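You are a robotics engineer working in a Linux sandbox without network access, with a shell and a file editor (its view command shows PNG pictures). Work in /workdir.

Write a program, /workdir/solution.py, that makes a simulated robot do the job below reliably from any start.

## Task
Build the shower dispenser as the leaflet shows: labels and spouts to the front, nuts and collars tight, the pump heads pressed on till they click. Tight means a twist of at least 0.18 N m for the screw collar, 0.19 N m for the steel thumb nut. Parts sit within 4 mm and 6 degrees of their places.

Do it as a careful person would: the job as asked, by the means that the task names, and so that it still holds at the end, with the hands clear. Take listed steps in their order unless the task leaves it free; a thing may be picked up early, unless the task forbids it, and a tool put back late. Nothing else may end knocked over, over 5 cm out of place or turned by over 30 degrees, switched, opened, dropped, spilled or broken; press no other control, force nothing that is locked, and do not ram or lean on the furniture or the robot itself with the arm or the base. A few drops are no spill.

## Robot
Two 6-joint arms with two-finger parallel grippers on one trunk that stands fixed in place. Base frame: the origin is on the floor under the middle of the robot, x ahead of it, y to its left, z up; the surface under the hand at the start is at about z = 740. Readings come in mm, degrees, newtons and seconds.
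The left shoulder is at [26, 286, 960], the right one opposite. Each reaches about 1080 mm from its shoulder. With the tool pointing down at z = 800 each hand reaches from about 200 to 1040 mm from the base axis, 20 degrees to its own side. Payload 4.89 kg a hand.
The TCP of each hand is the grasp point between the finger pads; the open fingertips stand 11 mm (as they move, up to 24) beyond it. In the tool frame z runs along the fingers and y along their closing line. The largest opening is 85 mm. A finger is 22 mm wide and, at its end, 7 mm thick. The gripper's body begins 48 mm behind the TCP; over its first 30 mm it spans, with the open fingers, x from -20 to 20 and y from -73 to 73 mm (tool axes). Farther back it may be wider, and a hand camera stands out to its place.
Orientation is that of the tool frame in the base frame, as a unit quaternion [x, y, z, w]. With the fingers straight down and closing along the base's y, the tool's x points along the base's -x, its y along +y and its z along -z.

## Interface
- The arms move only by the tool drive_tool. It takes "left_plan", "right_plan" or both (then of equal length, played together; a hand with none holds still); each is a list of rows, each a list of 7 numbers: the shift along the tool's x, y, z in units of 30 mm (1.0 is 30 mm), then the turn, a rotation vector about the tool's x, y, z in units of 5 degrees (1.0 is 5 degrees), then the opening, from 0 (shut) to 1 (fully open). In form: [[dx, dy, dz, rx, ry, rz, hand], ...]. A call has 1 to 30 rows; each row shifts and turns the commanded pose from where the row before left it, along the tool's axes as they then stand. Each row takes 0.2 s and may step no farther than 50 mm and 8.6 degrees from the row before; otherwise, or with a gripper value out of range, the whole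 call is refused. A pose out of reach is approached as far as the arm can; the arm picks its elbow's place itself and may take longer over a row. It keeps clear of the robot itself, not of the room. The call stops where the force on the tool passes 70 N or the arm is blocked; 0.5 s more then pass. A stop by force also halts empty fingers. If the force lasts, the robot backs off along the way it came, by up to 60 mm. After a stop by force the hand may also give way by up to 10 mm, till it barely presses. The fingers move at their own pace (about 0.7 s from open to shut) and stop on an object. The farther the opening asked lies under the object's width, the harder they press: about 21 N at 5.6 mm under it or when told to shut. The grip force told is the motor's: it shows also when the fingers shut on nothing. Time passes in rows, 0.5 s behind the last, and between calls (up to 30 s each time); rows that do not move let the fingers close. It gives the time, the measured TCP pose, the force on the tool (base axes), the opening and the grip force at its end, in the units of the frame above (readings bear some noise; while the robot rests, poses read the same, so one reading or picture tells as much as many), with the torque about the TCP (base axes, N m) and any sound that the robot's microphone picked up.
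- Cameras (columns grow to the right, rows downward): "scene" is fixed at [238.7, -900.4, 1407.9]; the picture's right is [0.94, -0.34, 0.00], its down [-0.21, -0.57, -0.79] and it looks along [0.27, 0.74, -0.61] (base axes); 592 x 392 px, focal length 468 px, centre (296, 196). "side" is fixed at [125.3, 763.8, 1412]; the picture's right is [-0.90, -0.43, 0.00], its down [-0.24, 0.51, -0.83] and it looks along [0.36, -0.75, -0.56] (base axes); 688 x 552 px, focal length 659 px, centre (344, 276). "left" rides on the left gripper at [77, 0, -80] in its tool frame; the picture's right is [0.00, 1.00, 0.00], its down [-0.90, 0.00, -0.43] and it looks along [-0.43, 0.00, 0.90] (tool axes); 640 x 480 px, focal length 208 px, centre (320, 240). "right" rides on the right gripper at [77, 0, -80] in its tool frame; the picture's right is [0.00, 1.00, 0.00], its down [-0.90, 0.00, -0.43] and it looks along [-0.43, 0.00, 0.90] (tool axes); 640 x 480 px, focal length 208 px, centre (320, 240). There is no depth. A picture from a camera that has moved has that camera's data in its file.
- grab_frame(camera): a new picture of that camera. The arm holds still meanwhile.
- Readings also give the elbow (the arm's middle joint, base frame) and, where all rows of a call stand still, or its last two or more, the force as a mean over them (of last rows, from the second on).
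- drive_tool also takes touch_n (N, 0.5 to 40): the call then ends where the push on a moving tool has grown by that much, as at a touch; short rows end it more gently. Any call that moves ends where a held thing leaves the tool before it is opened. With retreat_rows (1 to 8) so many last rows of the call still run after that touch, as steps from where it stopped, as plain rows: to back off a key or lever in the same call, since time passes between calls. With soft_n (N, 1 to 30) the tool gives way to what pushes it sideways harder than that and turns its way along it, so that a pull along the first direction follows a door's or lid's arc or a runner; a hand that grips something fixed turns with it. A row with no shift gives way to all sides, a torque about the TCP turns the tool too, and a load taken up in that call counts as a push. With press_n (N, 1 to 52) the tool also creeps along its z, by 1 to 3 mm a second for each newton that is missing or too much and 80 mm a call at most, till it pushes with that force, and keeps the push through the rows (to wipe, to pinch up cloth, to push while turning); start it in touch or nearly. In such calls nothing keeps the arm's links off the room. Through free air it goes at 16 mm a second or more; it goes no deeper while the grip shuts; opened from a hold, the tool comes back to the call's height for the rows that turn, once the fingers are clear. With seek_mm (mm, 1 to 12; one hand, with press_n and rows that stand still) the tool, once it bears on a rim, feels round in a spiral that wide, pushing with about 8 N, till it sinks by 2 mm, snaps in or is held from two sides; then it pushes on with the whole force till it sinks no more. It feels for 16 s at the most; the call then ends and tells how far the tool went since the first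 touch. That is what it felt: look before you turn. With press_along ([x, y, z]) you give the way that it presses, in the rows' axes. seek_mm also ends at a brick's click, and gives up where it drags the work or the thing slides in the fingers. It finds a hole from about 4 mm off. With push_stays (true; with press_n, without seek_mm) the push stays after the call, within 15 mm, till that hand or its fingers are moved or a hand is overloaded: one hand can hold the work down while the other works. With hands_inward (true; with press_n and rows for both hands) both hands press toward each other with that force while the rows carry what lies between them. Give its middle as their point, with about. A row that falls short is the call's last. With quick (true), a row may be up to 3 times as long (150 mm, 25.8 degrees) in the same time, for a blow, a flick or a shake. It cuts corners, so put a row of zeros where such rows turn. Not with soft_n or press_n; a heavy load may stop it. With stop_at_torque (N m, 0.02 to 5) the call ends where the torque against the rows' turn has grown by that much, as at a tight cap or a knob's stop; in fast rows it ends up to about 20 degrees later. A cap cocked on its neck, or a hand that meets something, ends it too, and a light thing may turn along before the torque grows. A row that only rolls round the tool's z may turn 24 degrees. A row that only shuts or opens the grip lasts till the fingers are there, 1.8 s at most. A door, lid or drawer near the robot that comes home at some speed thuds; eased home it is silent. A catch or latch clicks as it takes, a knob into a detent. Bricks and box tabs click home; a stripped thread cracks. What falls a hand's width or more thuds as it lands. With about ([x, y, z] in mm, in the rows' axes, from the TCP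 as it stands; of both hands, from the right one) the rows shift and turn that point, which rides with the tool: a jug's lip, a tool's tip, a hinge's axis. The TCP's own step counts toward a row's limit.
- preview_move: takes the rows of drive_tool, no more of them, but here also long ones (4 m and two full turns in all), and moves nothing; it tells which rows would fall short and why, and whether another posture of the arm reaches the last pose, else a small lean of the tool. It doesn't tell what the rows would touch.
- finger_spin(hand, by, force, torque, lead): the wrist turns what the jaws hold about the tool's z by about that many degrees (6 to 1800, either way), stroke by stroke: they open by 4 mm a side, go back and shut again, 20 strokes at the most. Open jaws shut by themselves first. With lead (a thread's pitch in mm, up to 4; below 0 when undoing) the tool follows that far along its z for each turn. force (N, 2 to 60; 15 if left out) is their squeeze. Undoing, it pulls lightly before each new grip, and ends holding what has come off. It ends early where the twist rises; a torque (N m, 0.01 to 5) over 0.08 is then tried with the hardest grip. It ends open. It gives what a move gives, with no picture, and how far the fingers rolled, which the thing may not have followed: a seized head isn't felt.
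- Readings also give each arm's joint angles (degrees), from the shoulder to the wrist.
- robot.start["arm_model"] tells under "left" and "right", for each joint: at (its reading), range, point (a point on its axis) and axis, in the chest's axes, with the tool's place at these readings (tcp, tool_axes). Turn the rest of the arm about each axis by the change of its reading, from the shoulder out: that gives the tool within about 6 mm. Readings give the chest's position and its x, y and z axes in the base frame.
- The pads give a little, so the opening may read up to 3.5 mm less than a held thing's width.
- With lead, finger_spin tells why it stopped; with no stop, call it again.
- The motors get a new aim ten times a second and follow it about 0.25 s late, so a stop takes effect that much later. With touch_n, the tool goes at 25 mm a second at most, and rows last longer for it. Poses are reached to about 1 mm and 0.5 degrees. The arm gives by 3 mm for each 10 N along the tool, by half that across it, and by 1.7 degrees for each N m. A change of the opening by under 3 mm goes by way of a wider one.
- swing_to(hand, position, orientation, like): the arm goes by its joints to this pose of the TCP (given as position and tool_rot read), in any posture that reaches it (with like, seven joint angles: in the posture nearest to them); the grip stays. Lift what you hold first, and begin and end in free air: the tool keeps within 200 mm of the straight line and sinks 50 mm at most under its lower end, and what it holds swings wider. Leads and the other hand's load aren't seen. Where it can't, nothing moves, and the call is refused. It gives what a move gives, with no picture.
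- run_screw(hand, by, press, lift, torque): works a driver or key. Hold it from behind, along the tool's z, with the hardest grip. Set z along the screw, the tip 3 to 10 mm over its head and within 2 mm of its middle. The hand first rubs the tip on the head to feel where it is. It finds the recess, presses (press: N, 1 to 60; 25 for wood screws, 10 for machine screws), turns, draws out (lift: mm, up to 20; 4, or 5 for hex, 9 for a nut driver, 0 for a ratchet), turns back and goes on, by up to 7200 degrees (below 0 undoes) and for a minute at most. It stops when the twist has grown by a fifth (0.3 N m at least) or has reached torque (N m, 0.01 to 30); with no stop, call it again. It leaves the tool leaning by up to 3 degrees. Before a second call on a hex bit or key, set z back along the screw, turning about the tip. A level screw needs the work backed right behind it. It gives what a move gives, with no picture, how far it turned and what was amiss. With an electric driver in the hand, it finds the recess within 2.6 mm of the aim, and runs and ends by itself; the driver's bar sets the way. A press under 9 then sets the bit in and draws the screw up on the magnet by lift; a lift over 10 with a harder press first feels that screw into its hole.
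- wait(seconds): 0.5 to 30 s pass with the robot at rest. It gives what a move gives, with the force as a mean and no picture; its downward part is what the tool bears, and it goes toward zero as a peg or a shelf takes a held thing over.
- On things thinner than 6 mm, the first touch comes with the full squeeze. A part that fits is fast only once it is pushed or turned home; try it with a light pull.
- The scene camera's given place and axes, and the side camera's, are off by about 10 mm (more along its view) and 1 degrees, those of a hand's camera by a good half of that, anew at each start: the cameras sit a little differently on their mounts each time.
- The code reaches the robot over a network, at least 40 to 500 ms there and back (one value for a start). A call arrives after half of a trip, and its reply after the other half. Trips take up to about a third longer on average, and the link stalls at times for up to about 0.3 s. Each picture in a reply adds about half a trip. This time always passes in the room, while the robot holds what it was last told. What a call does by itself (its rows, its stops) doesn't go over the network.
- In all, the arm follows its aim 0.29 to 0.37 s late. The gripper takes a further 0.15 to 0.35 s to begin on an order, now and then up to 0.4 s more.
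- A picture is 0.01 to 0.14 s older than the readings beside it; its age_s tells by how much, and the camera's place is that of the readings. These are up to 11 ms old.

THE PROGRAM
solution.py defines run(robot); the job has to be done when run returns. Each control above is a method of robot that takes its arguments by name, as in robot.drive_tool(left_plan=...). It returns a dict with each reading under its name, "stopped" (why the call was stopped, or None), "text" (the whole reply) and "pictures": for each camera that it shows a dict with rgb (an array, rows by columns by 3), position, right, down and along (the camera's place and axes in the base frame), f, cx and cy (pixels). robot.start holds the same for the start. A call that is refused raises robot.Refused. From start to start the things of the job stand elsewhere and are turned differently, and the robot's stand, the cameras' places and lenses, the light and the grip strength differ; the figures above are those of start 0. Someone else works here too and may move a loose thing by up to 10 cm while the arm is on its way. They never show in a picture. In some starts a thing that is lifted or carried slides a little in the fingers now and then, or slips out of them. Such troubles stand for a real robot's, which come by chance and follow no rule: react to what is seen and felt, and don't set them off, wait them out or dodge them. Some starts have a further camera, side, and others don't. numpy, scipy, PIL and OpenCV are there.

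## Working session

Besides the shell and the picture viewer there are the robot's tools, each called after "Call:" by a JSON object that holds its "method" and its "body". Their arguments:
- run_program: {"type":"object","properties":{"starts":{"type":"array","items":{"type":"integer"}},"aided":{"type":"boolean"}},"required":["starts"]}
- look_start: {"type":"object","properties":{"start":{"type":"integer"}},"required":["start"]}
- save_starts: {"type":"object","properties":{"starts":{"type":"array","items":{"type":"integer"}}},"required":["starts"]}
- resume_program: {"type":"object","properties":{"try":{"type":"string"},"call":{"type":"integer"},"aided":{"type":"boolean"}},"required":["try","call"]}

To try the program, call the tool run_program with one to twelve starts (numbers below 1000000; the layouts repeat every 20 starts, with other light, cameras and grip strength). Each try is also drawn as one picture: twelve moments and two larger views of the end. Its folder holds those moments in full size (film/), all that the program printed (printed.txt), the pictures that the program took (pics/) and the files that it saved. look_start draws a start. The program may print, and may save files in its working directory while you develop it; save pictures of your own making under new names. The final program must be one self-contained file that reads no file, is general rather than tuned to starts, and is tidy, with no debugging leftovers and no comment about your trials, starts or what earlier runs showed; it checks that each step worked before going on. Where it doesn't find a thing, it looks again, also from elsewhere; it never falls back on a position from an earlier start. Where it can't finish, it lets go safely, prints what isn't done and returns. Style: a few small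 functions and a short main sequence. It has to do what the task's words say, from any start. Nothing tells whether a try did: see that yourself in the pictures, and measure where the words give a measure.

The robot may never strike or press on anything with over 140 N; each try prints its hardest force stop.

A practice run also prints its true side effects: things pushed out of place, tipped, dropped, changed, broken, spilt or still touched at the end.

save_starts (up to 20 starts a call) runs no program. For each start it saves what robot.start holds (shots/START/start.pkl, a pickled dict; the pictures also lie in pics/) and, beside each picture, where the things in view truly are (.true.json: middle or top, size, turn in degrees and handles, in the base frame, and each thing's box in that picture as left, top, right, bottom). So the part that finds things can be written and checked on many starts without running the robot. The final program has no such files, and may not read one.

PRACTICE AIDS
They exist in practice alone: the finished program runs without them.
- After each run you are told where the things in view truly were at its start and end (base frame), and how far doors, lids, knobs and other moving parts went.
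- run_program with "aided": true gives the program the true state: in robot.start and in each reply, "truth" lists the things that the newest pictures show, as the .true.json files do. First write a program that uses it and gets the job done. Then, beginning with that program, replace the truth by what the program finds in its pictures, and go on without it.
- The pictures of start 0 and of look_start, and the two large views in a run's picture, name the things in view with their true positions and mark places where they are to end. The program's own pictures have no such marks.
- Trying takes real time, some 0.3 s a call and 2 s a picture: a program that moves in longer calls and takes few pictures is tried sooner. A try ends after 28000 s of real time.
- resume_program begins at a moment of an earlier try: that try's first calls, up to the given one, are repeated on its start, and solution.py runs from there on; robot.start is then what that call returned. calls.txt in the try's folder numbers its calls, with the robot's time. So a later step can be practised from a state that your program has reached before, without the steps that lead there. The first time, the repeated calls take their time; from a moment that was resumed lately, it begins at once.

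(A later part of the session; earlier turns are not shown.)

```bash
cd /workdir; cat src/b_*.py src/c_*.py
```

```text
# ---------------------------------------------------------------- pictures

# Against the table's colour: log(red / green), log(blue / green), how far they stray, and the least brightness.
COLOURS = {'orange': (0.86, -1.0, 0.35, 0), 'cream': (0.28, -0.36, 0.09, 0), 'green': (-0.31, -0.61, 0.3, 0),
           'grey': (0.23, -0.23, 0.13, 0), 'light': (0.23, -0.23, 0.13, 70), 'paper': (0.23, -0.23, 0.13, 0),
           'wood': (0.5, -0.6, 0.18, 0)}
TIPS = np.array([0.0, 23.1, 112.1])  # the middle between the open fingertips, in a hand camera's axes


class Thing:
    """place: its x and z on the bracket, once it sits there; origin: where it was last picked up;
    stops: the spots on the table that it has been taken to; misses: the hand poses that have failed to take it."""

    def __init__(self, kind, pose, colour='grey', shape=None):
        self.kind, self.pose, self.colour, self.shape = kind, pose, colour, shape or SHAPES[kind]
        self.place, self.origin, self.stops, self.misses = None, pose, [], []

    @property
    def stands(self):
        return tilt_of(self.pose) < 3

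    @property
    def middle(self):
        return frame(*apply(self.pose, [0, 0, self.shape.height / 2]))

    @property
    def top(self):
        return apply(self.pose, self.shape.points)[:, 2].max()

    def distance(self, points):
        return self.shape.distance(apply(inv(self.pose), points))


def joined(things, origin, view):
    """One thing made of these, each in its place from origin, with the marks that the view shows."""
    marks, blocks, edges, flanks = [], [], [], []
    for thing in things:
        shape, shift = thing.shape, (thing.place[0], 0, thing.place[1])
        shown = view.sees(apply(thing.pose, shape.marks[:, 0]), things)
        marks.append(shape.marks[shown] + shift)
        edges += [shape.marks[~shown] + shift, shape.edges + shift]
        blocks += [*shape.blocks + [*shift, 0, 0, 0, 0]]
        flanks += [*shape.flanks + [*shift, 0, 0, 0, 0]]
    return Thing('assembly', origin, shape=Shape(marks, blocks, edges=edges, flanks=flanks, period=360))


def fingertip(width):
    """How far the fingertips stand beyond the TCP at this opening."""
    return 0.92 * np.sqrt(57.15 ** 2 - (width / 2 - 4.93) ** 2) - 28.6


def finger(width):
    """Corners of the finger on the +y side, from its tip to its knuckle, in the tool frame."""
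    y, z = width / 2, fingertip(width)
    rungs = [(11, y, y + 7.5, z), (11, y, y + 15, z - 18), (14, y, y + 32, z - 42), (20, y, 73, -55)]
    return np.array([[(side * x, across, height) for side in (-1, 1) for across in (inner, outer)]
                     for x, inner, outer, height in rungs])


def place_of(picture):
    return np.vstack([np.column_stack([picture[key] for key in ('right', 'down', 'along', 'position')]), [0, 0, 0, 1]])


class View:
    """A hand camera's picture; mount corrects the camera's given place."""

    def __init__(self, picture, mount):
        self.given = place_of(picture)
        self.focal, self.centre = picture['f'], np.array([picture['cx'], picture['cy']]) - 0.5
        self.remount(mount)
        rgb = picture['rgb'].astype(np.float32) + 2
        blue = rgb[(rgb[..., 2] > 1.28 * rgb[..., 0]) & (rgb[..., 2] > 35)]
        rgb /= np.median(blue if len(blue) > 500 else rgb.reshape(-1, 3), axis=0)
        self.image = cv2.GaussianBlur(100 * np.sqrt(rgb), (0, 0), 0.6)
        self.chroma = 2 * np.log(self.image[..., ::2] / self.image[..., 1:2])
        self.free, self.novel = np.ones((2, *rgb.shape[:2]), np.float32)
        self.free[385:] = 0
        for side in (-1, 1):
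            corners = self.project(apply(picture['tool'], finger(picture['width']) * [1, side, 1]))
            for link in zip(corners, corners[1:]):
                paint(self.free, np.vstack(link), 0)
        self.free = cv2.erode(self.free, np.ones((5, 5)), borderValue=0)

    def remount(self, mount):
        pose = self.given @ frame(*TIPS) @ nudge(mount) @ frame(*-TIPS)
        self.eye, self.to_camera = pose[:3, 3], inv(pose)

    def project(self, points):
        local = apply(self.to_camera, points)
        return local[..., :2] / np.maximum(local[..., 2:], 1.0) * self.focal + self.centre

    def likeness(self, colour):
        *chroma, spread, least = COLOURS[colour]
        tinted = np.exp(-0.5 * ((self.chroma - np.float32(chroma)) ** 2).sum(-1) / spread ** 2)
        return tinted * np.clip((self.image[..., 1] - least) / 12, 0.2, 1) * self.novel

    def discount(self, things):
        """Lets the places where these things show count less in a search."""
        cube = np.array([*product((-1, 1), repeat=3)])
        for thing in things:
            for solid in thing.shape.solids:
                paint(self.novel, self.project(apply(thing.pose, solid[:3] + solid[3:6] * cube)), 0.3)

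    def sees(self, points, things):
        """Which points neither the fingers nor these things hide."""
        seen = sample(self.free, self.project(points)[None])[0] > 0.99
        for thing in things:
            local = inv(thing.pose)
            seen &= ~thing.shape.hides(apply(local, points), apply(local, self.eye))
        return seen

    def match(self, edges, reach):
        """For each edge sample: the strongest edge within reach pixels across it, the way
        across, and whether there is one."""
        ends = self.project(edges)
        at, along = ends[:, 0], ends[:, 1] - ends[:, 0]
        along /= np.linalg.norm(along, axis=1, keepdims=True) + 1e-9
        across = along[:, ::-1] * [-1, 1]
        offsets = np.arange(-reach - 0.5, reach + 0.51, 0.25)
        path = at[:, None] + across[:, None] * offsets[:, None]
        profile = sum(sample(self.image, path + along[:, None] * side, cv2.BORDER_REPLICATE) for side in (-1, 0, 1)) / 3
        slope = np.linalg.norm(profile[:, 4:] - profile[:, :-4], axis=2)
        before, here, after = slope[:, :-2], slope[:, 1:-1], slope[:, 2:]
        peaks = here * (here >= before) * (here > after)
        best = np.arange(len(at)), (peaks * np.exp(-0.5 * (offsets[3:-3] / reach) ** 2)).argmax(1)
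        offset = offsets[3:-3][best[1]] + 0.125 * ((before - after) / (before - 2 * here + after - 1e-6))[best]
        found = peaks[best] > 4
        return at + across * (offset * found)[:, None], across, found


def sample(image, pixels, border=cv2.BORDER_CONSTANT):
    return cv2.remap(image, pixels.astype(np.float32), None, cv2.INTER_LINEAR, borderMode=border)


def paint(image, corners, value):
    cv2.fillConvexPoly(image, cv2.convexHull(corners.round().astype(np.int32)), value)


def scan(thing, views, reach, turn):
    """The poses, level with the thing's and within reach and turn of it, where its marks
    and colour show best in the views; a narrow search favours the thing's own yaw. Yields (score, pose), the best first."""
    shape, around = thing.shape, thing.pose
    cell = (1.0 if shape.radius < 30 else 1.3 if shape.radius < 50 else 2.0) * np.interp(np.max(reach), (8, 50), (0.6, 1.5))
    turn = min(turn, shape.period / 2)
    steps = round(turn * shape.radius / 240)
    half = np.ceil(np.broadcast_to(reach, 2) / cell).astype(int)
    pad = int(shape.radius / cell) + 2
    grid = np.stack(np.meshgrid(*(np.arange(-n - pad, n + pad + 1) * cell for n in half), indexing='ij'), -1)
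    likeness = [view.likeness(thing.colour) for view in views]
    lines, tints = {}, {}
    for z in {*shape.marks[:, 0, 2].round(1), *shape.face[:, 2]}:
        plane = apply(around, np.dstack([grid, np.full(grid.shape[:2], z)]))
        line_sum, tint_sum, weights = 0j, 0.0, 1e-3
        for view, like in zip(views, likeness):
            pixels = view.project(plane)
            weight = sample(view.free, pixels) * (300 / np.linalg.norm(plane - view.eye, axis=2)) ** 4
            flat = cv2.GaussianBlur(sample(view.image, pixels, cv2.BORDER_REPLICATE), (0, 0), 0.6)
            doubled = ((np.gradient(flat, axis=0) + 1j * np.gradient(flat, axis=1)) ** 2).sum(-1)
            line_sum = line_sum - weight * doubled / (abs(doubled) + 20)
            tint_sum, weights = tint_sum + weight * sample(like, pixels), weights + weight
        lines[z], tints[z] = (line_sum / (weights + 0.1)).astype(np.complex64), np.float32(tint_sum / weights)

    def under(layers, point):
        i, j = np.rint(point[:2] / cell).astype(int) + pad
        return layers[point[2].round(1)][i:i + 2 * half[0] + 1, j:j + 2 * half[1] + 1]

    best, best_yaw = np.zeros((2, int(turn // 23) + 1, *(2 * half + 1)), np.float32)
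    for yaw in np.arange(-steps, steps + 1) * turn / max(steps, 1):
        turned, sector = frame(yaw=yaw), int((yaw + turn) // 46)
        marks = apply(turned, shape.marks)
        ways = np.exp(-2j * np.angle((marks[:, 1] - marks[:, 0]) @ [1, 1j, 0])).astype(np.complex64)
        score = sum(under(lines, point) * way for point, way in zip(marks[:, 0], ways)).real / len(ways)
        if np.max(reach) < 20:
            score *= np.interp(abs(yaw), (10, 30), (1, 0.88))
        if len(shape.face):
            score *= sum(under(tints, point) for point in apply(turned, shape.face)) / len(shape.face)
        best_yaw[sector][score > best[sector]] = yaw
        best[sector] = np.maximum(best[sector], score)
    for _ in range(200):
        sector, i, j = peak = np.unravel_index(best.argmax(), best.shape)
        yield float(best[peak]), around @ frame(*((i, j) - half) * cell, 0, best_yaw[peak])
        cv2.circle(best[sector], (int(j), int(i)), int(np.clip(shape.radius, 10, 20) / cell), 0, -1)


ON_TABLE = (10, 10, 0, 0, 0, 20)


def fit(thing, views, others=(), slack=ON_TABLE, about=None, reaches=(3, 2, 1.5, 1.2), mount=None):
    """Moves the thing till its edges lie on those in the views, and tells what share of them
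    does. slack is how far it may shift and turn along the axes of about, its own if left out.
    A mount, if given, is refined in place along with it, by six more figures of slack."""
    start, about = thing.pose, thing.pose if about is None else about
    slack = np.array(slack, float)
    step, loose, given = 0 * slack, slack > 0, np.copy(mount)

    def settle(values):
        step[loose] = values
        thing.pose = about @ nudge(step[:6]) @ inv(about) @ start
        if mount is not None:
            mount[:] = given + step[6:]
            for view in views:
                view.remount(mount)

    def misfit(values):
        settle(values)
        gaps = [((view.project(apply(thing.pose, points)) - at) * across).sum(1) for view, points, at, across in pairs]
        return np.concatenate([*gaps, values / slack[loose]])

    for reach in reaches:
        pairs, total = [], 0
        for view in views:
            edges = thing.shape.outline(apply(inv(thing.pose), view.eye))
            edges = edges[view.sees(apply(thing.pose, edges[:, 0]), [thing, *others])]
            if len(edges):
                at, across, found = view.match(apply(thing.pose, edges), reach)
                pairs.append((view, edges[found, 0], at[found], across[found]))
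                total += len(edges)
        if total < 10:
            return 0.0
        gaps = misfit(least_squares(misfit, step[loose], loss='cauchy', f_scale=max(0.3, reach / 4), max_nfev=12).x)
    return (abs(gaps[:-loose.sum()]) < 0.7).sum() / total


def refit(thing, views, others=(), **options):
    """A fit, tried again from farther off where the first leaves many edges unexplained."""
    start = thing.pose
    best = fit(thing, views, others, **options), thing.pose
    if best[0] < 0.75:
        thing.pose = start
        best = max(best, (fit(thing, views, others, reaches=(6, 4, 2, 1.2), **options), thing.pose), key=itemgetter(0))
    thing.pose = best[1]
    return best[0]


def candidates(like, others, views, reach, turn, count=1, faint=0.15):
    """Up to count things like this one, round its pose; in a wide search, only in places that are not taken.
    Where a thing shows but faintly in the scan, more of its edges have to fit."""
    wide, found = np.max(reach) > 20, []
    share = 0.5 if wide and like.colour in ('grey', 'light') else 0.3
    peaks = takewhile(lambda peak: peak[0] > (0.2 if wide else 0.02), scan(like, views, reach, turn))
    trials = ((score, Thing(like.kind, pose, like.colour, like.shape)) for score, pose in peaks)
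    free = ((score, trial) for score, trial in trials
            if not wide or all(other.distance(trial.middle[:3, 3]) > 2 for other in others + found))
    for score, trial in islice(free, count + 6 * wide):
        nearest = sorted(views, key=lambda view: np.linalg.norm(view.eye - trial.middle[:3, 3]))[:4]
        if refit(trial, nearest, others) > share + 3 * max(0, faint - score):
            found.append(trial)
        if len(found) == count:
            break
    return found


def borne(part, pose, face, others):
    """From 0 to 1, how well the part can rest in this pose: neither in the air nor in the table, and with its face free."""
    points, face = apply(pose, part.shape.points), apply(pose, face)
    if np.mean(np.min([other.distance(face) for other in others], 0) < 0.5) > 0.2:
        return 0.0
    height = points[:, 2].min() - TABLE
    hover = min(height, *(other.distance(points).min() for other in others))
    odd = min(abs(tilt_of(pose) - np.linalg.norm(turn)) for turn, _ in RESTS[part.kind])
    return np.interp(hover, (6, 25), (1, 0.5)) * np.interp(height, (-5, -1), (0.6, 1)) * np.interp(odd, (6, 14), (1, 0.85))


def guesses(part, others, views, reach):
    """Rough poses in which the part may lie, the likeliest first, each with the points of it that then face up."""
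    found = []
    for turn, height in RESTS[part.kind]:
        shape, lie = part.shape.tumbled(turn), part.shape.laid(turn)
        like, face = Thing(part.kind, frame(*part.middle[:2, 3], TABLE + height), part.colour, shape), apply(inv(lie), shape.face)
        peaks = (peak for peak in scan(like, views, reach, 180) if borne(part, peak[1] @ lie, face, others) > 0.8)
        found += [(score * 0.95 ** rank, pose @ lie, face) for rank, (score, pose) in enumerate(islice(peaks, 8))]
    return [(pose, face) for _, pose, face in sorted(found, key=itemgetter(0), reverse=True)]


def identify(part, others, views, reach):
    """How well the part's likeliest pose within reach fits the views, however it lies, and that pose. It counts less where
    other things show or hide it. A glint can mislead, so a poor fit is tried anew on the spot, crosswise too."""
    def judge(pose, face):
        trial = Thing(part.kind, pose, part.colour)
        share = refit(trial, views, others, slack=(8, 8, 8, 10, 10, 10), about=trial.middle)
        novel = np.mean([sample(view.novel, view.project(apply(trial.pose, face))[None]) for view in views])
        shown = np.mean([view.sees(apply(trial.pose, part.shape.points[::3]), others) for view in views])
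        share *= (0.75 + 0.25 * novel) * np.interp(shown, (0.3, 0.7), (0.4, 1))
        return share * borne(part, trial.pose, face, others), trial.pose

    for view in views:
        view.discount(others)
    rough = guesses(part, others, views, reach)
    best = max([(0.0, part.pose), *(judge(pose, face) for pose, face in rough[:45])], key=itemgetter(0))
    for (pose, face), turn in product(rough, (0, 90)):
        own, middle = (apply(way, [0, 0, part.shape.height / 2]) for way in (pose, best[1]))
        if best[0] < 0.65 and np.linalg.norm(own - middle) < 15:
            best = max(best, judge(frame(*middle[:2], 0, turn) @ frame(*-own[:2]) @ pose, face), key=itemgetter(0))
    return best


def rough_mount(pictures):
    """The camera's shift on its mount, from where its open fingertips show in all pictures."""
    bright = cv2.GaussianBlur(np.max([picture['rgb'].max(2) for picture in pictures], 0), (0, 0), 0.7)
    dark = np.uint8(bright < 0.5 * np.median(bright[200:330, 280:360]))
    _, labels = cv2.connectedComponents(cv2.morphologyEx(dark, cv2.MORPH_OPEN, np.ones((3, 3))))
    hand = np.isin(labels, labels[-1]) & (labels > 0)
    tips = []
    for first in (170, 320):
        rows, columns = np.nonzero(hand[230:, first:first + 150])
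        tips.append((first + columns[rows <= rows.min() + 2].mean(), 229.5 + rows.min()))
    seen = (np.array(tips) + 0.5 - [pictures[0]['cx'], pictures[0]['cy']]) / pictures[0]['f']
    return np.r_[TIPS - np.r_[seen.mean(0), 1] * 91 / (seen[1, 0] - seen[0, 0]), 0, 0, 0]


def print_on(bottle, side, view, others):
    """How strongly the label's lines of print show on this side; None if the view can't tell."""
    across, height = np.meshgrid(np.arange(-13.0, 14), np.arange(76.0, 22, -1))
    points = apply(bottle.pose @ frame(yaw=side), np.dstack([across, 0 * across - 25, height]))
    pixels = view.project(points)
    area = cv2.contourArea(np.float32(pixels[[0, 0, -1, -1], [0, -1, -1, 0]]))
    if area < 350 or not view.sees(points[::7, ::13].reshape(-1, 3), [bottle, *others]).all():
        return None
    profile = sample(view.image, pixels).mean((1, 2))
    bands = sum(weight * np.exp(-0.5 * ((height[:, 0] - z) / 2.5) ** 2) for z, weight in ((69, 0.7), (49, 1), (32, 0.4)))
    terms = np.column_stack([bands, np.vander(np.linspace(-1, 1, len(bands)), 5)])
    return abs(np.linalg.lstsq(terms, profile, rcond=None)[0][0]) / profile.mean()


# ---------------------------------------------------------------- arms

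DOWN = np.diag([-1.0, 1, -1, 1])  # the tool pointing down; at yaw 0 its camera is on the robot's side
CAMERA = np.array([[0, -0.9028, -0.4301, 77], [1, 0, 0, 0], [0, -0.4301, 0.9028, -80], [0, 0, 0, 1]])
REACH = 805.0  # from an arm's hub to its wrist


class Trouble(Exception):
    """A step has not worked."""


@lru_cache
def fingers(width):
    """Points all over both fingers, in the tool frame."""
    rungs = finger(width)
    links = [np.linspace(low, high, 6) for low, high in zip(rungs, rungs[1:])]
    points = np.concatenate([np.linspace(link[:, :2], link[:, 2:], 5).reshape(-1, 3) for link in links])
    return np.vstack([points, points * [1, -1, 1]])


HOUSING = np.vstack([[*product((65, 82, 100), (-14, 0, 14), (-74, -100))], [*product((-20, 0, 20), (-15, 0, 15), (-48,))],
                     dots(55, -80), dots(45, -130), dots(45, -190)])
JOINT = np.vstack([dots(58, 0), dots(42, -42), [0, 0, -60]])


class Arm:
    def __init__(self, robot, name):
        self.robot, self.name, self.side = robot, name, 1 if name == 'left' else -1
        self.hub = np.array([60.0, 420 * self.side, 960])
        self.mount, self.camera_offsets = np.zeros(6), []
        self.held, self.grip, self.gripped = None, None, 0.0
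        self.opening, self.clicked = 85.0, False
        self.read(robot.start)

    def read(self, reply):
        self.pose = frame(*reply[self.name + '_position'])
        self.pose[:3, :3] = Rotation.from_quat(reply[self.name + '_tool_rot']).as_matrix()
        self.width = reply[self.name + '_gripper_width']
        self.clicked = self.clicked or 'snap' in reply['text']
        if self.held:
            self.held.pose = self.pose @ self.grip
        return reply

    def hold(self, part):
        """Notes that the fingers have shut on the part."""
        self.held, self.grip, self.gripped, self.opening = part, inv(self.pose) @ part.pose, self.width, 0

    def wrist(self, pose):
        """The middles of the three wrist joints, from the hand back."""
        first = apply(pose, [0, 0, -242])
        x, y, _ = first - self.hub
        plane = np.arctan2(y, x) + self.side * np.arcsin(134 / max(134, np.hypot(x, y)))
        across = np.array([-np.sin(plane), np.cos(plane), 0])
        link = np.cross(pose[:3, 2], across)
        second = first - 100 * link / np.linalg.norm(link)
        return first, second, second + 134 * self.side * across

    def body(self, pose):
        """Points all over the hand's housing and the wrist."""
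        return np.vstack([apply(pose, HOUSING), *(joint + JOINT for joint in self.wrist(pose))])

    def bulk(self, pose):
        """The same, with the fingers and what they hold."""
        points = [self.body(pose), apply(pose, fingers(max(self.width, self.opening)))]
        return np.vstack([*points, apply(pose @ self.grip, self.held.shape.points)] if self.held else points)

    def heading(self, pose):
        x, y, _ = self.wrist(pose)[2] - self.hub
        return np.degrees(np.arctan2(y, x))

    def twist(self, pose):
        """How far the wrist is rolled from its middle in this pose."""
        first, second, _ = self.wrist(pose)
        x, y, _ = (second - first) @ pose[:3, :3]
        return np.degrees(np.arctan2(y, x))

    def spare(self, pose):
        """How far the wrist then is from the end of its reach, and from the robot itself."""
        (x, y, _), _, third = self.wrist(pose)
        distance = np.linalg.norm(third - self.hub)
        return min(REACH - distance, distance - 170, x - 290 + 0.15 * min(0, self.side * y))

    def cramped(self, pose):
        """Whether the wrist then comes close to the trunk."""
        return min(np.hypot(x, y) for x, y, _ in self.wrist(pose)) < 385

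    def reaches(self, pose):
        return self.spare(pose) > 0 and abs(self.twist(pose)) < 160

    def climb(self, pose, height):
        """Up from pose as far as the arm reaches, then on to that height nearer to its hub."""
        wrist, rise = self.wrist(pose)[2] - self.hub, max(0, height - pose[2, 3])
        out, up = wrist[:2], wrist[2]
        ceiling = np.sqrt(max(0, REACH ** 2 - out @ out)) - up
        excess = max(0, 1 - np.sqrt(REACH ** 2 - (up + rise) ** 2) / np.linalg.norm(out))
        return raised(pose, np.clip(ceiling, 0, rise)), frame(*-excess * out, rise) @ pose

    def path(self, start, goal, step=45.0):
        """Poses in a straight line to goal, with the wrist rolling within its range."""
        ends = []
        for pose in (start, goal):
            yaw = self.heading(pose) + self.twist(pose)
            lean = Rotation.from_matrix((frame(yaw=-yaw) @ pose @ DOWN)[:3, :3]).as_rotvec(degrees=True)
            ends.append(np.r_[pose[:3, 3], yaw, lean])
        change = ends[1] - ends[0]
        count = int(max(np.linalg.norm(change[:3]) / step, (abs(change[3]) + np.linalg.norm(change[4:])) / 8)) + 1
        return [frame(*way[:4]) @ nudge([0, 0, 0, *way[4:]]) @ DOWN for way in np.linspace(*ends, count + 1)]

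    def drive(self, steps, **options):
        """Runs these steps, each a pose as seen from the one before."""
        rows = [[*step[:3, 3] / 30, *Rotation.from_matrix(step[:3, :3]).as_rotvec(degrees=True) / 5, self.opening / 85]
                for step in steps]
        for first in range(0, len(rows), 30):
            plan = {self.name + '_plan': np.array(rows[first:first + 30]).tolist()}
            try:
                reply = self.read(self.robot.drive_tool(**plan, **options))
            except self.robot.Refused as refusal:
                raise Trouble(f'a move was refused: {refusal}') from None
            if self.held and (self.width < self.gripped - 5 or 'left the tool' in reply['text']):
                part, self.held = self.held, None
                raise Trouble(f'the {part.kind} has left the fingers')
            if reply['stopped']:
                break
        return reply

    def move(self, goal, step=45.0, **options):
        poses = self.path(self.pose, goal, step)
        reply = self.drive([inv(a) @ b for a, b in zip(poses, poses[1:])], **options)
        if 'left the tool' in reply['text']:
            return self.move(goal, step, **options)
        if not options and np.linalg.norm((self.pose - goal)[:3, 3]) > 12:
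            raise Trouble(f'the {self.name} arm fell short: {reply["stopped"]}')
        return reply

    def settle(self, goal, within=0.4):
        """Moves to goal, then takes out what error is left."""
        self.move(goal)
        for _ in range(6):
            if apart(self.pose, goal) < within and abs(wrap(yaw_of(self.pose) - yaw_of(goal))) < 0.8 * within:
                break
            self.move(0.3 * self.pose + 0.7 * goal)

    def lower(self, goal, force):
        """Goes down to goal in stages, each aimed anew, till a push of that force stops it."""
        depth = self.pose[2, 3] - goal[2, 3]
        for height in np.linspace(depth, 0, int(np.clip(depth / 9, 1, 4)) + 1)[1:]:
            if self.move(raised(goal, height), step=4, touch_n=force)['stopped']:
                break

    def spin(self, **options):
        return self.read(self.robot.finger_spin(hand=self.name, force=15, **options))

    def set_opening(self, opening):
        self.opening = min(opening, 85)
        self.drive([np.eye(4)])

    def picture(self):
        """A picture, with the camera's place brought in line with the TCP's readings."""
        picture = dict(self.robot.grab_frame(camera=self.name)['pictures'][self.name])
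        tool = place_of(picture) @ inv(CAMERA)
        self.camera_offsets.append((tool - self.pose)[:3, 3])
        offset = np.median(self.camera_offsets, axis=0)
        picture['position'] = picture['position'] - offset
        self.pose = frame(*-offset) @ tool
        if self.held:
            self.held.pose = self.pose @ self.grip
        return picture | {'tool': self.pose, 'width': self.width}

    def look(self):
        return View(self.picture(), self.mount)
```

```bash
cd /workdir; cat src/d_*.py src/f_*.py
```

```text
# ---------------------------------------------------------------- the bench: what lies where

# kind, colour, how many, height of the foot; those that are surest to find come first
STOCK = [('leaflet', 'paper', 1, TABLE), ('rack', 'wood', 1, TABLE), ('bracket', 'grey', 1, TABLE),
         ('bottle', 'orange', 1, TABLE), ('bottle', 'cream', 1, TABLE), ('bottle', 'green', 1, TABLE),
         ('pump', 'light', 3, TABLE + 8), ('collar', 'light', 3, TABLE), ('nut', 'light', 2, TABLE),
         ('head', 'grey', 3, TABLE)]
SIDES, ANY = (0, 90, 180, 270), tuple(range(0, 360, 15))
MIDDLE, EXTENT = frame(675, 0, 0, -90), (650, 375)  # the part of the table that the arms reach


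class Bench:
    def __init__(self, robot):
        self.robot = robot
        self.arms = [Arm(robot, 'right'), Arm(robot, 'left')]
        self.things, self.bracket = [], None

    def all(self, kind):
        return [thing for thing in self.things if thing.kind == kind]

    def but(self, *things):
        return [thing for thing in self.things if thing not in things]

    def mounted(self):
        return [thing for thing in self.things if thing.place]

    def seat(self, place):
        return self.bracket.pose @ frame(place[0], 0, place[1])

    def brink(self):
        """The least x at which a part is safe from the table's near edge."""
        return self.all('rest')[0].pose[0, 3] - 60

    def clearance(self, points, *ignored, least=50.0):
        """The least distance from these points to the things on the bench, if it is under the given one."""
        for thing in self.but(*ignored):
            local = apply(inv(thing.pose), points)
            near = local[(abs(local - thing.shape.centre) < thing.shape.half + least).all(1)]
            least = thing.shape.distance(near).min(initial=least)
        return least

    def room(self, arm, poses):
        """The least clearance of the hand, with what it holds, in these poses."""
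        points = np.vstack([arm.bulk(pose) for pose in poses])
        return min(self.clearance(points, arm.held), points[:, 2].min() - TABLE)

    def in_sight(self, hand, point, *ignored):
        """Whether nothing stands between this point and the camera of a hand in that pose."""
        return self.clearance(np.linspace((hand @ CAMERA)[:3, 3], point, 40), *ignored) > 8

    def go(self, arm, goal):
        """Takes the hand to goal: directly if that is near and free, else over all things."""
        other = self.arms[arm is self.arms[0]]
        if np.linalg.norm(other.pose[:3, 3] - self.berth(other)[:3, 3]) > 30:
            self.travel(other, self.berth(other))
        if apart(arm.pose, goal) < 120 and self.room(arm, arm.path(arm.pose, goal, 10)[1:]) > 12:
            return arm.move(goal)
        return self.travel(arm, goal)

    def travel(self, arm, goal):
        """Up, across and down; a part is carried no higher than it has to be."""
        hang = max(pose[2, 3] - arm.bulk(pose)[:, 2].min() for pose in (arm.pose, goal))
        for height in np.arange(TABLE + (45 if arm.held else 150) + hang, 1200, 20):
            route = [*arm.climb(arm.pose, height), *arm.climb(goal, height)[::-1]]
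            if self.room(arm, arm.path(route[1], route[2], 15)) > 18:
                break
        for pose in [*route, goal]:
            if np.linalg.norm(pose[:3, 3] - arm.pose[:3, 3]) > 4 or pose is goal:
                arm.move(pose)

    @staticmethod
    def berth(arm):
        return frame(400, 540 * arm.side, 1080) @ DOWN

    def overview(self, arm, yaw=0, shift=0):
        """Pictures of this arm's half of the table."""
        pictures = []
        for x, y in ((500, 420), (720, 400), (740, 90), (500, 110)):
            self.go(arm, frame(x - shift / 2, (y + shift) * arm.side, 1060, yaw * arm.side) @ DOWN)
            pictures.append(arm.picture())
        return pictures

    def calibrate(self, arm, pictures):
        """Finds how the camera sits on the hand, from views of the lock bar from all sides; gives the bar."""
        views = [View(picture, rough_mount(pictures)) for picture in pictures]
        _, pose = next(scan(Thing('bar', raised(MIDDLE, TABLE + 12)), views, EXTENT, 45))
        for x, y, z, yaw in ((0, 0, 940, 0), (0, 40, 940, -90), (0, -40, 940, 90), (20, 0, 1040, -150 * arm.side)):
            arm.move(frame(pose[0, 3] + x, pose[1, 3] + y, z, yaw + arm.heading(pose) * (z > 1000)) @ DOWN)
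            pictures = [*pictures, arm.picture()]
        results = []
        for lean in (0, 0.7, -0.7):
            mount = rough_mount(pictures) + [0, 0, 0, lean, 0, 0]
            views = [View(picture, mount) for picture in pictures]
            bar = Thing('bar', next(scan(Thing('bar', pose), views[:4], 20, 4))[1])
            fit(bar, views, slack=ON_TABLE + (0, 0, 0, 1, 1, 1), mount=mount, reaches=(8, 6, 4, 3))
            results.append((fit(bar, views, slack=ON_TABLE + (1,) * 6, mount=mount), mount, bar))
        share, arm.mount, bar = max(results, key=itemgetter(0))
        return bar if share > 0.65 else None

    def survey(self):
        """Calibrates both cameras and finds everything on the table."""
        views = []
        for arm in self.arms:
            for yaw, shift in ((0, 0), (30, 40), (-30, -40)):
                pictures = self.overview(arm, yaw, shift)
                bar = self.calibrate(arm, pictures)
                if bar:
                    break
            else:
                raise Trouble('the lock bar is not to be found')
            views += [View(picture, arm.mount) for picture in pictures]
        self.things = [bar, Thing('rest', upright(bar.pose, TABLE))]
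        self.take_stock(views)

    def overviews(self):
        """Pictures of the whole table, each time from other places."""
        for yaw, shift in ((50, 40), (-50, -50), (90, -20)):
            yield [View(picture, arm.mount) for arm in self.arms for picture in self.overview(arm, yaw, shift)]

    def take_stock(self, views):
        """Adds the things that are still missing."""
        for kind, colour, count, foot in STOCK:
            missing = count - sum(thing.colour == colour for thing in self.all(kind))
            if missing:
                like = Thing(kind, raised(MIDDLE, foot), colour)
                self.things += candidates(like, self.things, views, EXTENT, 45 if kind == 'leaflet' else 180, missing)

    def pick(self, kind, colour=None):
        """The loose thing of this kind that has the most room round it; looks for one if none is known."""
        overviews = self.overviews()
        while not (loose := [thing for thing in self.all(kind) if colour in (None, thing.colour) and not thing.place]):
            views = next(overviews, None)
            if not views:
                raise Trouble(f'no {kind} is to be found')
            self.take_stock(views)
        return max(loose, key=lambda thing: self.clearance(apply(thing.pose, dots(25, 20)), thing))

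    def spot(self, thing, views, reach=12, turn=10):
        """Finds the thing in these views, near where it was. A head's round body fits any yaw, so all are tried."""
        if thing.stands:
            found = candidates(thing, self.but(thing), views, reach, 180 if thing.kind == 'head' else turn)
        else:
            trial = Thing(thing.kind, thing.pose, thing.colour)
            found = [trial] * int(refit(trial, views, self.but(thing), slack=(3, 3, 0, 0, 0, 3), about=trial.middle) > 0.35)
        if found:
            thing.pose = found[0].pose
        return bool(found)

    def spot_assembly(self, view, reach=8, turn=3):
        """Finds the bracket with all that is on it."""
        whole = joined(self.mounted(), self.bracket.pose, view)
        others = self.but(*self.mounted())
        found = len(whole.shape.marks) > 40 and candidates(whole, others, [view], reach, turn, faint=0.45)
        if found:
            self.shift_assembly(found[0].pose)
        return bool(found)

    def shift_assembly(self, pose):
        self.bracket.pose = pose
        for thing in self.mounted():
            thing.pose = self.seat(thing.place)

    def vantage(self, arm, pose, height, back=0, yaws=ANY, twist=0):
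        """A free hand pose, at this height or over it and drawn back by so much, from which to look down on pose."""
        for z in np.arange(height, 1100, 20):
            hands = [frame(*pose[:2, 3], z, yaw) @ frame(back) @ DOWN for yaw in yaws]
            for hand in sorted(hands, key=lambda hand: abs(arm.twist(hand) - twist) - 3 * min(0, arm.spare(hand))):
                hand = arm.climb(hand, z)[1]
                if abs(arm.twist(hand)) < 160 and self.room(arm, [hand]) > 15:
                    return hand
        return arm.climb(frame(*pose[:2, 3], 1130, arm.heading(pose)) @ DOWN, 1130)[1]

    def nearest_arm(self, pose):
        return self.arms[int(pose[1, 3] > 0)]

    def circle(self, pose, height):
        """Views of this place from three sides."""
        arm, pose, views = self.nearest_arm(pose), frame(max(380, pose[0, 3]), pose[1, 3]), []
        arm.opening = 85
        for turn in (-110, 0, 110):
            self.go(arm, self.vantage(arm, pose, height, 0, arm.heading(pose) + turn + np.array([0, 15, -15])))
            views.append(arm.look())
        return views

    def find(self, part):
        """Looks for a part that may lie anyhow: round the place where it was, then all over the table.
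        Tells whether it was found."""
        last = upright(part.middle, TABLE)
        best = 0.35, last
        spots = [frame(x, y, TABLE) for x in (520, 780) for y in range(-500, 501, 250)]
        for part.pose in [last, *sorted(spots, key=lambda spot: apart(spot, last))]:
            share, part.pose = identify(part, self.but(part), self.circle(part.pose, 930), 150)
            if share > 0.25 and (abs(apply(inv(MIDDLE), part.middle[:3, 3])[:2]) < EXTENT).all():
                views = self.circle(part.middle, max(890, part.top + 60))
                closer, pose = identify(part, self.but(part), views, 30)
                agree = np.linalg.norm((pose - part.pose)[:3, 3]) < 3 and alike(pose, part.pose)
                best = max(best, (closer + 0.1 * agree, pose), key=itemgetter(0))
            if best[0] > (0.5 if part.kind == 'bottle' else 0.65):
                break
        part.pose = pose = best[1]
        if tilt_of(pose) < 8:
            part.pose = upright(pose, pose[2, 3] if pose[2, 3] > TABLE + 3 else TABLE)
        return pose is not last

    def watch(self, view, part):
        """Keeps track of the loose things round the part."""
        for thing in self.but(part):
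            if thing.kind in HANDLING and not thing.place and apart(thing.pose, part.pose) < 200:
                if view.sees(apply(thing.pose, thing.shape.face), self.but(thing)).all():
                    self.spot(thing, [view]) or self.spot(thing, [view], 120, 180)

    def face_label(self, arm, bottle):
        """Turns the bottle's frame so that its front is the side with the label; tells whether it could."""
        stands, seen = {}, {}
        for side in SIDES:
            hands = (bottle.pose @ frame(yaw=side + skew) @ frame(0, -out, height, 90) @ DOWN
                     for out, height in ((25, 155), (10, 190), (0, 155)) for skew in (0, 25, -25))
            label = apply(bottle.pose @ frame(yaw=side), [0, -25, 50])
            stands[side] = next((hand for hand in hands if arm.reaches(hand) and self.room(arm, [hand]) > 10
                                 and self.in_sight(hand, label, bottle)), None)
        stands = {side: hand for side, hand in stands.items() if hand is not None}
        while stands and max(seen.values(), default=0) < 0.045:
            side = min(stands, key=lambda side: abs(arm.twist(stands[side]) - arm.twist(arm.pose)))
            self.go(arm, stands.pop(side))
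            view = arm.look()
            if self.spot(bottle, [view]) and (strength := print_on(bottle, side, view, self.but(bottle))) is not None:
                seen[side] = strength
        labelled = [max(seen, key=seen.get)] if max(seen.values(), default=0) > 0.025 else [*{*SIDES} - {*seen}]
        if len(labelled) == 1:
            bottle.pose = bottle.pose @ frame(yaw=labelled[0])
        return len(labelled) == 1


# ---------------------------------------------------------------- the job

PARTS = Counter(bottle=3, bar=1, nut=2, pump=3, collar=3, head=3)
PITCHES = {'nut': 1, 'collar': 3}
TIGHT = 0.3


def tighten(bench, arm, part, seat):
    """Screws the part home, with the hand centred on the thread; takes it off again if it does not run true."""
    how, pitch = HANDLING[part.kind], PITCHES[part.kind]
    axis = frame(*(seat + part.pose)[:2, 3] / 2, seat[2, 3] + how.proud)
    arm.held = None
    arm.set_opening(how.loose)
    arm.settle(axis @ from_above(part.kind, yaw_of(arm.pose)).pose, 0.3)
    travel, tight = 0, False
    for _ in range(6):
        if not tight and travel < how.proud + 3:
            reply = arm.spin(by=min(1800, (how.proud + 3.5 - travel) * 360 / pitch), torque=TIGHT, lead=pitch)
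            travel += reply['fingers rolled'] * pitch / 360
            tight = 'rose to the torque' in (reply['stopped'] or '')
    if tight and travel > how.proud - 1.5:
        return let_go(arm, part)
    for _ in range(4):
        arm.spin(by=-1800, torque=2 * TIGHT, lead=-pitch)
        if abs(arm.width - how.width) < 4:
            part.pose = arm.pose @ inv(from_above(part.kind, 0).pose)
            arm.hold(part)
            break
    raise Trouble(f'the {part.kind} has not run home on its thread')


def press_on(bench, arm, part, seat):
    """Takes hold of the head anew where it rests on its stem, turns its spout to the front and presses it till it clicks."""
    how, turn = HANDLING[part.kind], yaw_of(inv(arm.grip))
    let_go(arm, part)
    if not arm.clicked:
        part.pose = raised(seat, how.proud)
        grasp(bench, arm, part, from_above(part.kind, turn))
        arm.settle(frame(*part.pose[:3, 3], yaw_of(seat)) @ inv(arm.grip))
        arm.lower(raised(arm.pose, -how.proud - 8), 19)
        let_go(arm, part)
    if not arm.clicked:
        arm.set_opening(0)
        arm.lower(raised(arm.pose, -45), 30)
        arm.move(raised(arm.pose, 35), step=15)
    if not arm.clicked:
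        raise Trouble('the head has not clicked')


def leave(bench, arm, part, seat):
    let_go(arm, part)


def confirm(bench, arm, part, backs=(0, 60, -40)):
    """Checks by sight that the part sits in its place, and leaves its pose as seen."""
    arm.opening = 85
    for back in backs:
        bench.go(arm, bench.vantage(arm, part.pose, part.pose[2, 3] + part.shape.height + 70, back))
        view = arm.look()
        if bench.spot_assembly(view) and bench.spot(part, [view], 6) and apart(part.pose, bench.seat(part.place)) < 3.5:
            return True
    return False


def point_spout(bench, head):
    """Turns the head on its stem till, seen from straight above, its spout points to the front; tells whether it does."""
    for _ in range(5):
        try:
            if confirm(bench, bench.nearest_arm(head.pose), head, (70, 40, 0)):
                seat = bench.seat(head.place)
                askew = wrap(yaw_of(head.pose) - yaw_of(seat))
                if abs(askew) < 3.5:
                    return True
                if route := plan(bench, head, head.pose, seat):
                    grasp(bench, route.arm, head, route.hold)
                    route.arm.move(head.pose @ frame(yaw=-askew) @ inv(route.arm.grip), stop_at_torque=0.2)
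                    let_go(route.arm, head)
                    head.pose = seat
        except Trouble as trouble:
            print(f'Trouble: {trouble}.')
            withdraw(bench, head)
    return False


def withdraw(bench, part):
    """Opens the fingers and lifts the hands clear; a leaning hand that can't rise as it is straightens on the way."""
    for arm in bench.arms:
        arm.held = None
        for pose in (arm.pose, frame(*arm.pose[:3, 3], arm.heading(arm.pose) + arm.twist(arm.pose)) @ DOWN):
            with suppress(Trouble):
                if arm.pose[2, 3] < 950:
                    arm.set_opening(max(arm.width + 10 * (arm.opening == 0), HANDLING[part.kind].loose))
                    arm.move(arm.climb(pose, 950)[0], step=15)
                break


def recover(bench, part):
    """Frees the hands after a step that failed; a part that is still held goes back where it came from."""
    part.place = None
    for arm in bench.arms:
        with suppress(Trouble):
            if arm.held:
                set_down(bench, arm, part.origin)
        with suppress(Trouble):
            if arm.held:
                arm.lower(raised(arm.pose, TABLE - arm.pose[2, 3]), 5)
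    withdraw(bench, part)


def install(bench, part, place):
    finish = {'nut': tighten, 'collar': tighten, 'head': press_on}.get(part.kind, leave)
    for attempt in range(8):
        try:
            if attempt and not bench.find(part):
                break
            arm = bring(bench, part, place)
            finish(bench, arm, part, bench.seat(place))
            part.place, part.pose = place, bench.seat(place)
            if confirm(bench, arm, part):
                return
            if finish is not leave:
                return print(f'A {part.kind} is fast, but does not show clearly in its place.')
            raise Trouble(f'the {part.kind} is not seen in its place')
        except Trouble as trouble:
            print(f'Trouble: {trouble}.')
            recover(bench, part)
    raise Trouble(f'a {part.kind} could not be fitted')


def make_room(bench, bar):
    """Pushes the empty bracket off the bar, from inside its middle pocket, till a hand will fit between the two."""
    hand = apply(bar.pose @ from_above('bar', 0).pose, np.vstack([fingers(HANDLING['bar'].wide), HOUSING]))
    filled = [('bracket', frame()), *(('bottle', frame(x, 0, 8)) for x in POCKETS)]
    arm = bench.nearest_arm(bench.bracket.pose)
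    for _ in range(3):
        locate_assembly(bench, arm)
        start = bench.bracket.pose
        away = -np.sign(apply(inv(start), bar.pose[:3, 3])[1])
        distance = next((y for y in range(50) if all(
            Thing(kind, start @ frame(0, y * away) @ place).distance(hand).min() > 2.5 for kind, place in filled)), 50)
        if distance < 2:
            return
        inside = min((start @ frame(z=14 + fingertip(15), yaw=yaw) @ DOWN for yaw in (90, -90)), key=lambda pose: abs(arm.twist(pose)))
        arm.opening = 15
        bench.go(arm, raised(inside, 40))
        arm.lower(inside, 8)
        for push in (distance + 18, distance + 14):
            arm.move(frame(*start[:3, 1] * away * push) @ inside, step=4, touch_n=40)
        arm.move(raised(arm.pose, 80))
        arm.opening = 85
        bench.shift_assembly(start @ frame(0, away * (distance + 3)))


def build(bench):
    bench.survey()
    _, rack, bench.bracket, *bottles = (bench.pick(kind, colour) for kind, colour, *_ in STOCK[:6])
    bench.bracket.place = (0, 0)
    make_room(bench, bench.pick('bar'))
    for bottle, x in zip(bottles, POCKETS):
        install(bench, bottle, (x, 8))
    install(bench, bench.pick('bar'), (0, 93))
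    for x in STUDS:
        install(bench, bench.pick('nut'), (x, 101))
    for kind, z in (('pump', 29), ('collar', 108), ('head', 141)):
        for x in sorted(POCKETS, key=lambda x: -apart(bench.seat((x, z)), rack.pose)):
            install(bench, bench.pick(kind), (x, z))
    if not all([point_spout(bench, head) for head in bench.all('head')]):
        raise Trouble('not all spouts are seen to point to the front')


def run(robot):
    bench = Bench(robot)
    try:
        build(bench)
        print('The dispenser is built.')
    except Trouble as trouble:
        missing = PARTS - Counter(thing.kind for thing in bench.mounted())
        print(f'The dispenser is not finished: {trouble}. Still to fit: {", ".join(missing.elements()) or "nothing"}.')
    for arm in bench.arms:
        with suppress(Trouble):
            bench.travel(arm, bench.berth(arm))
```

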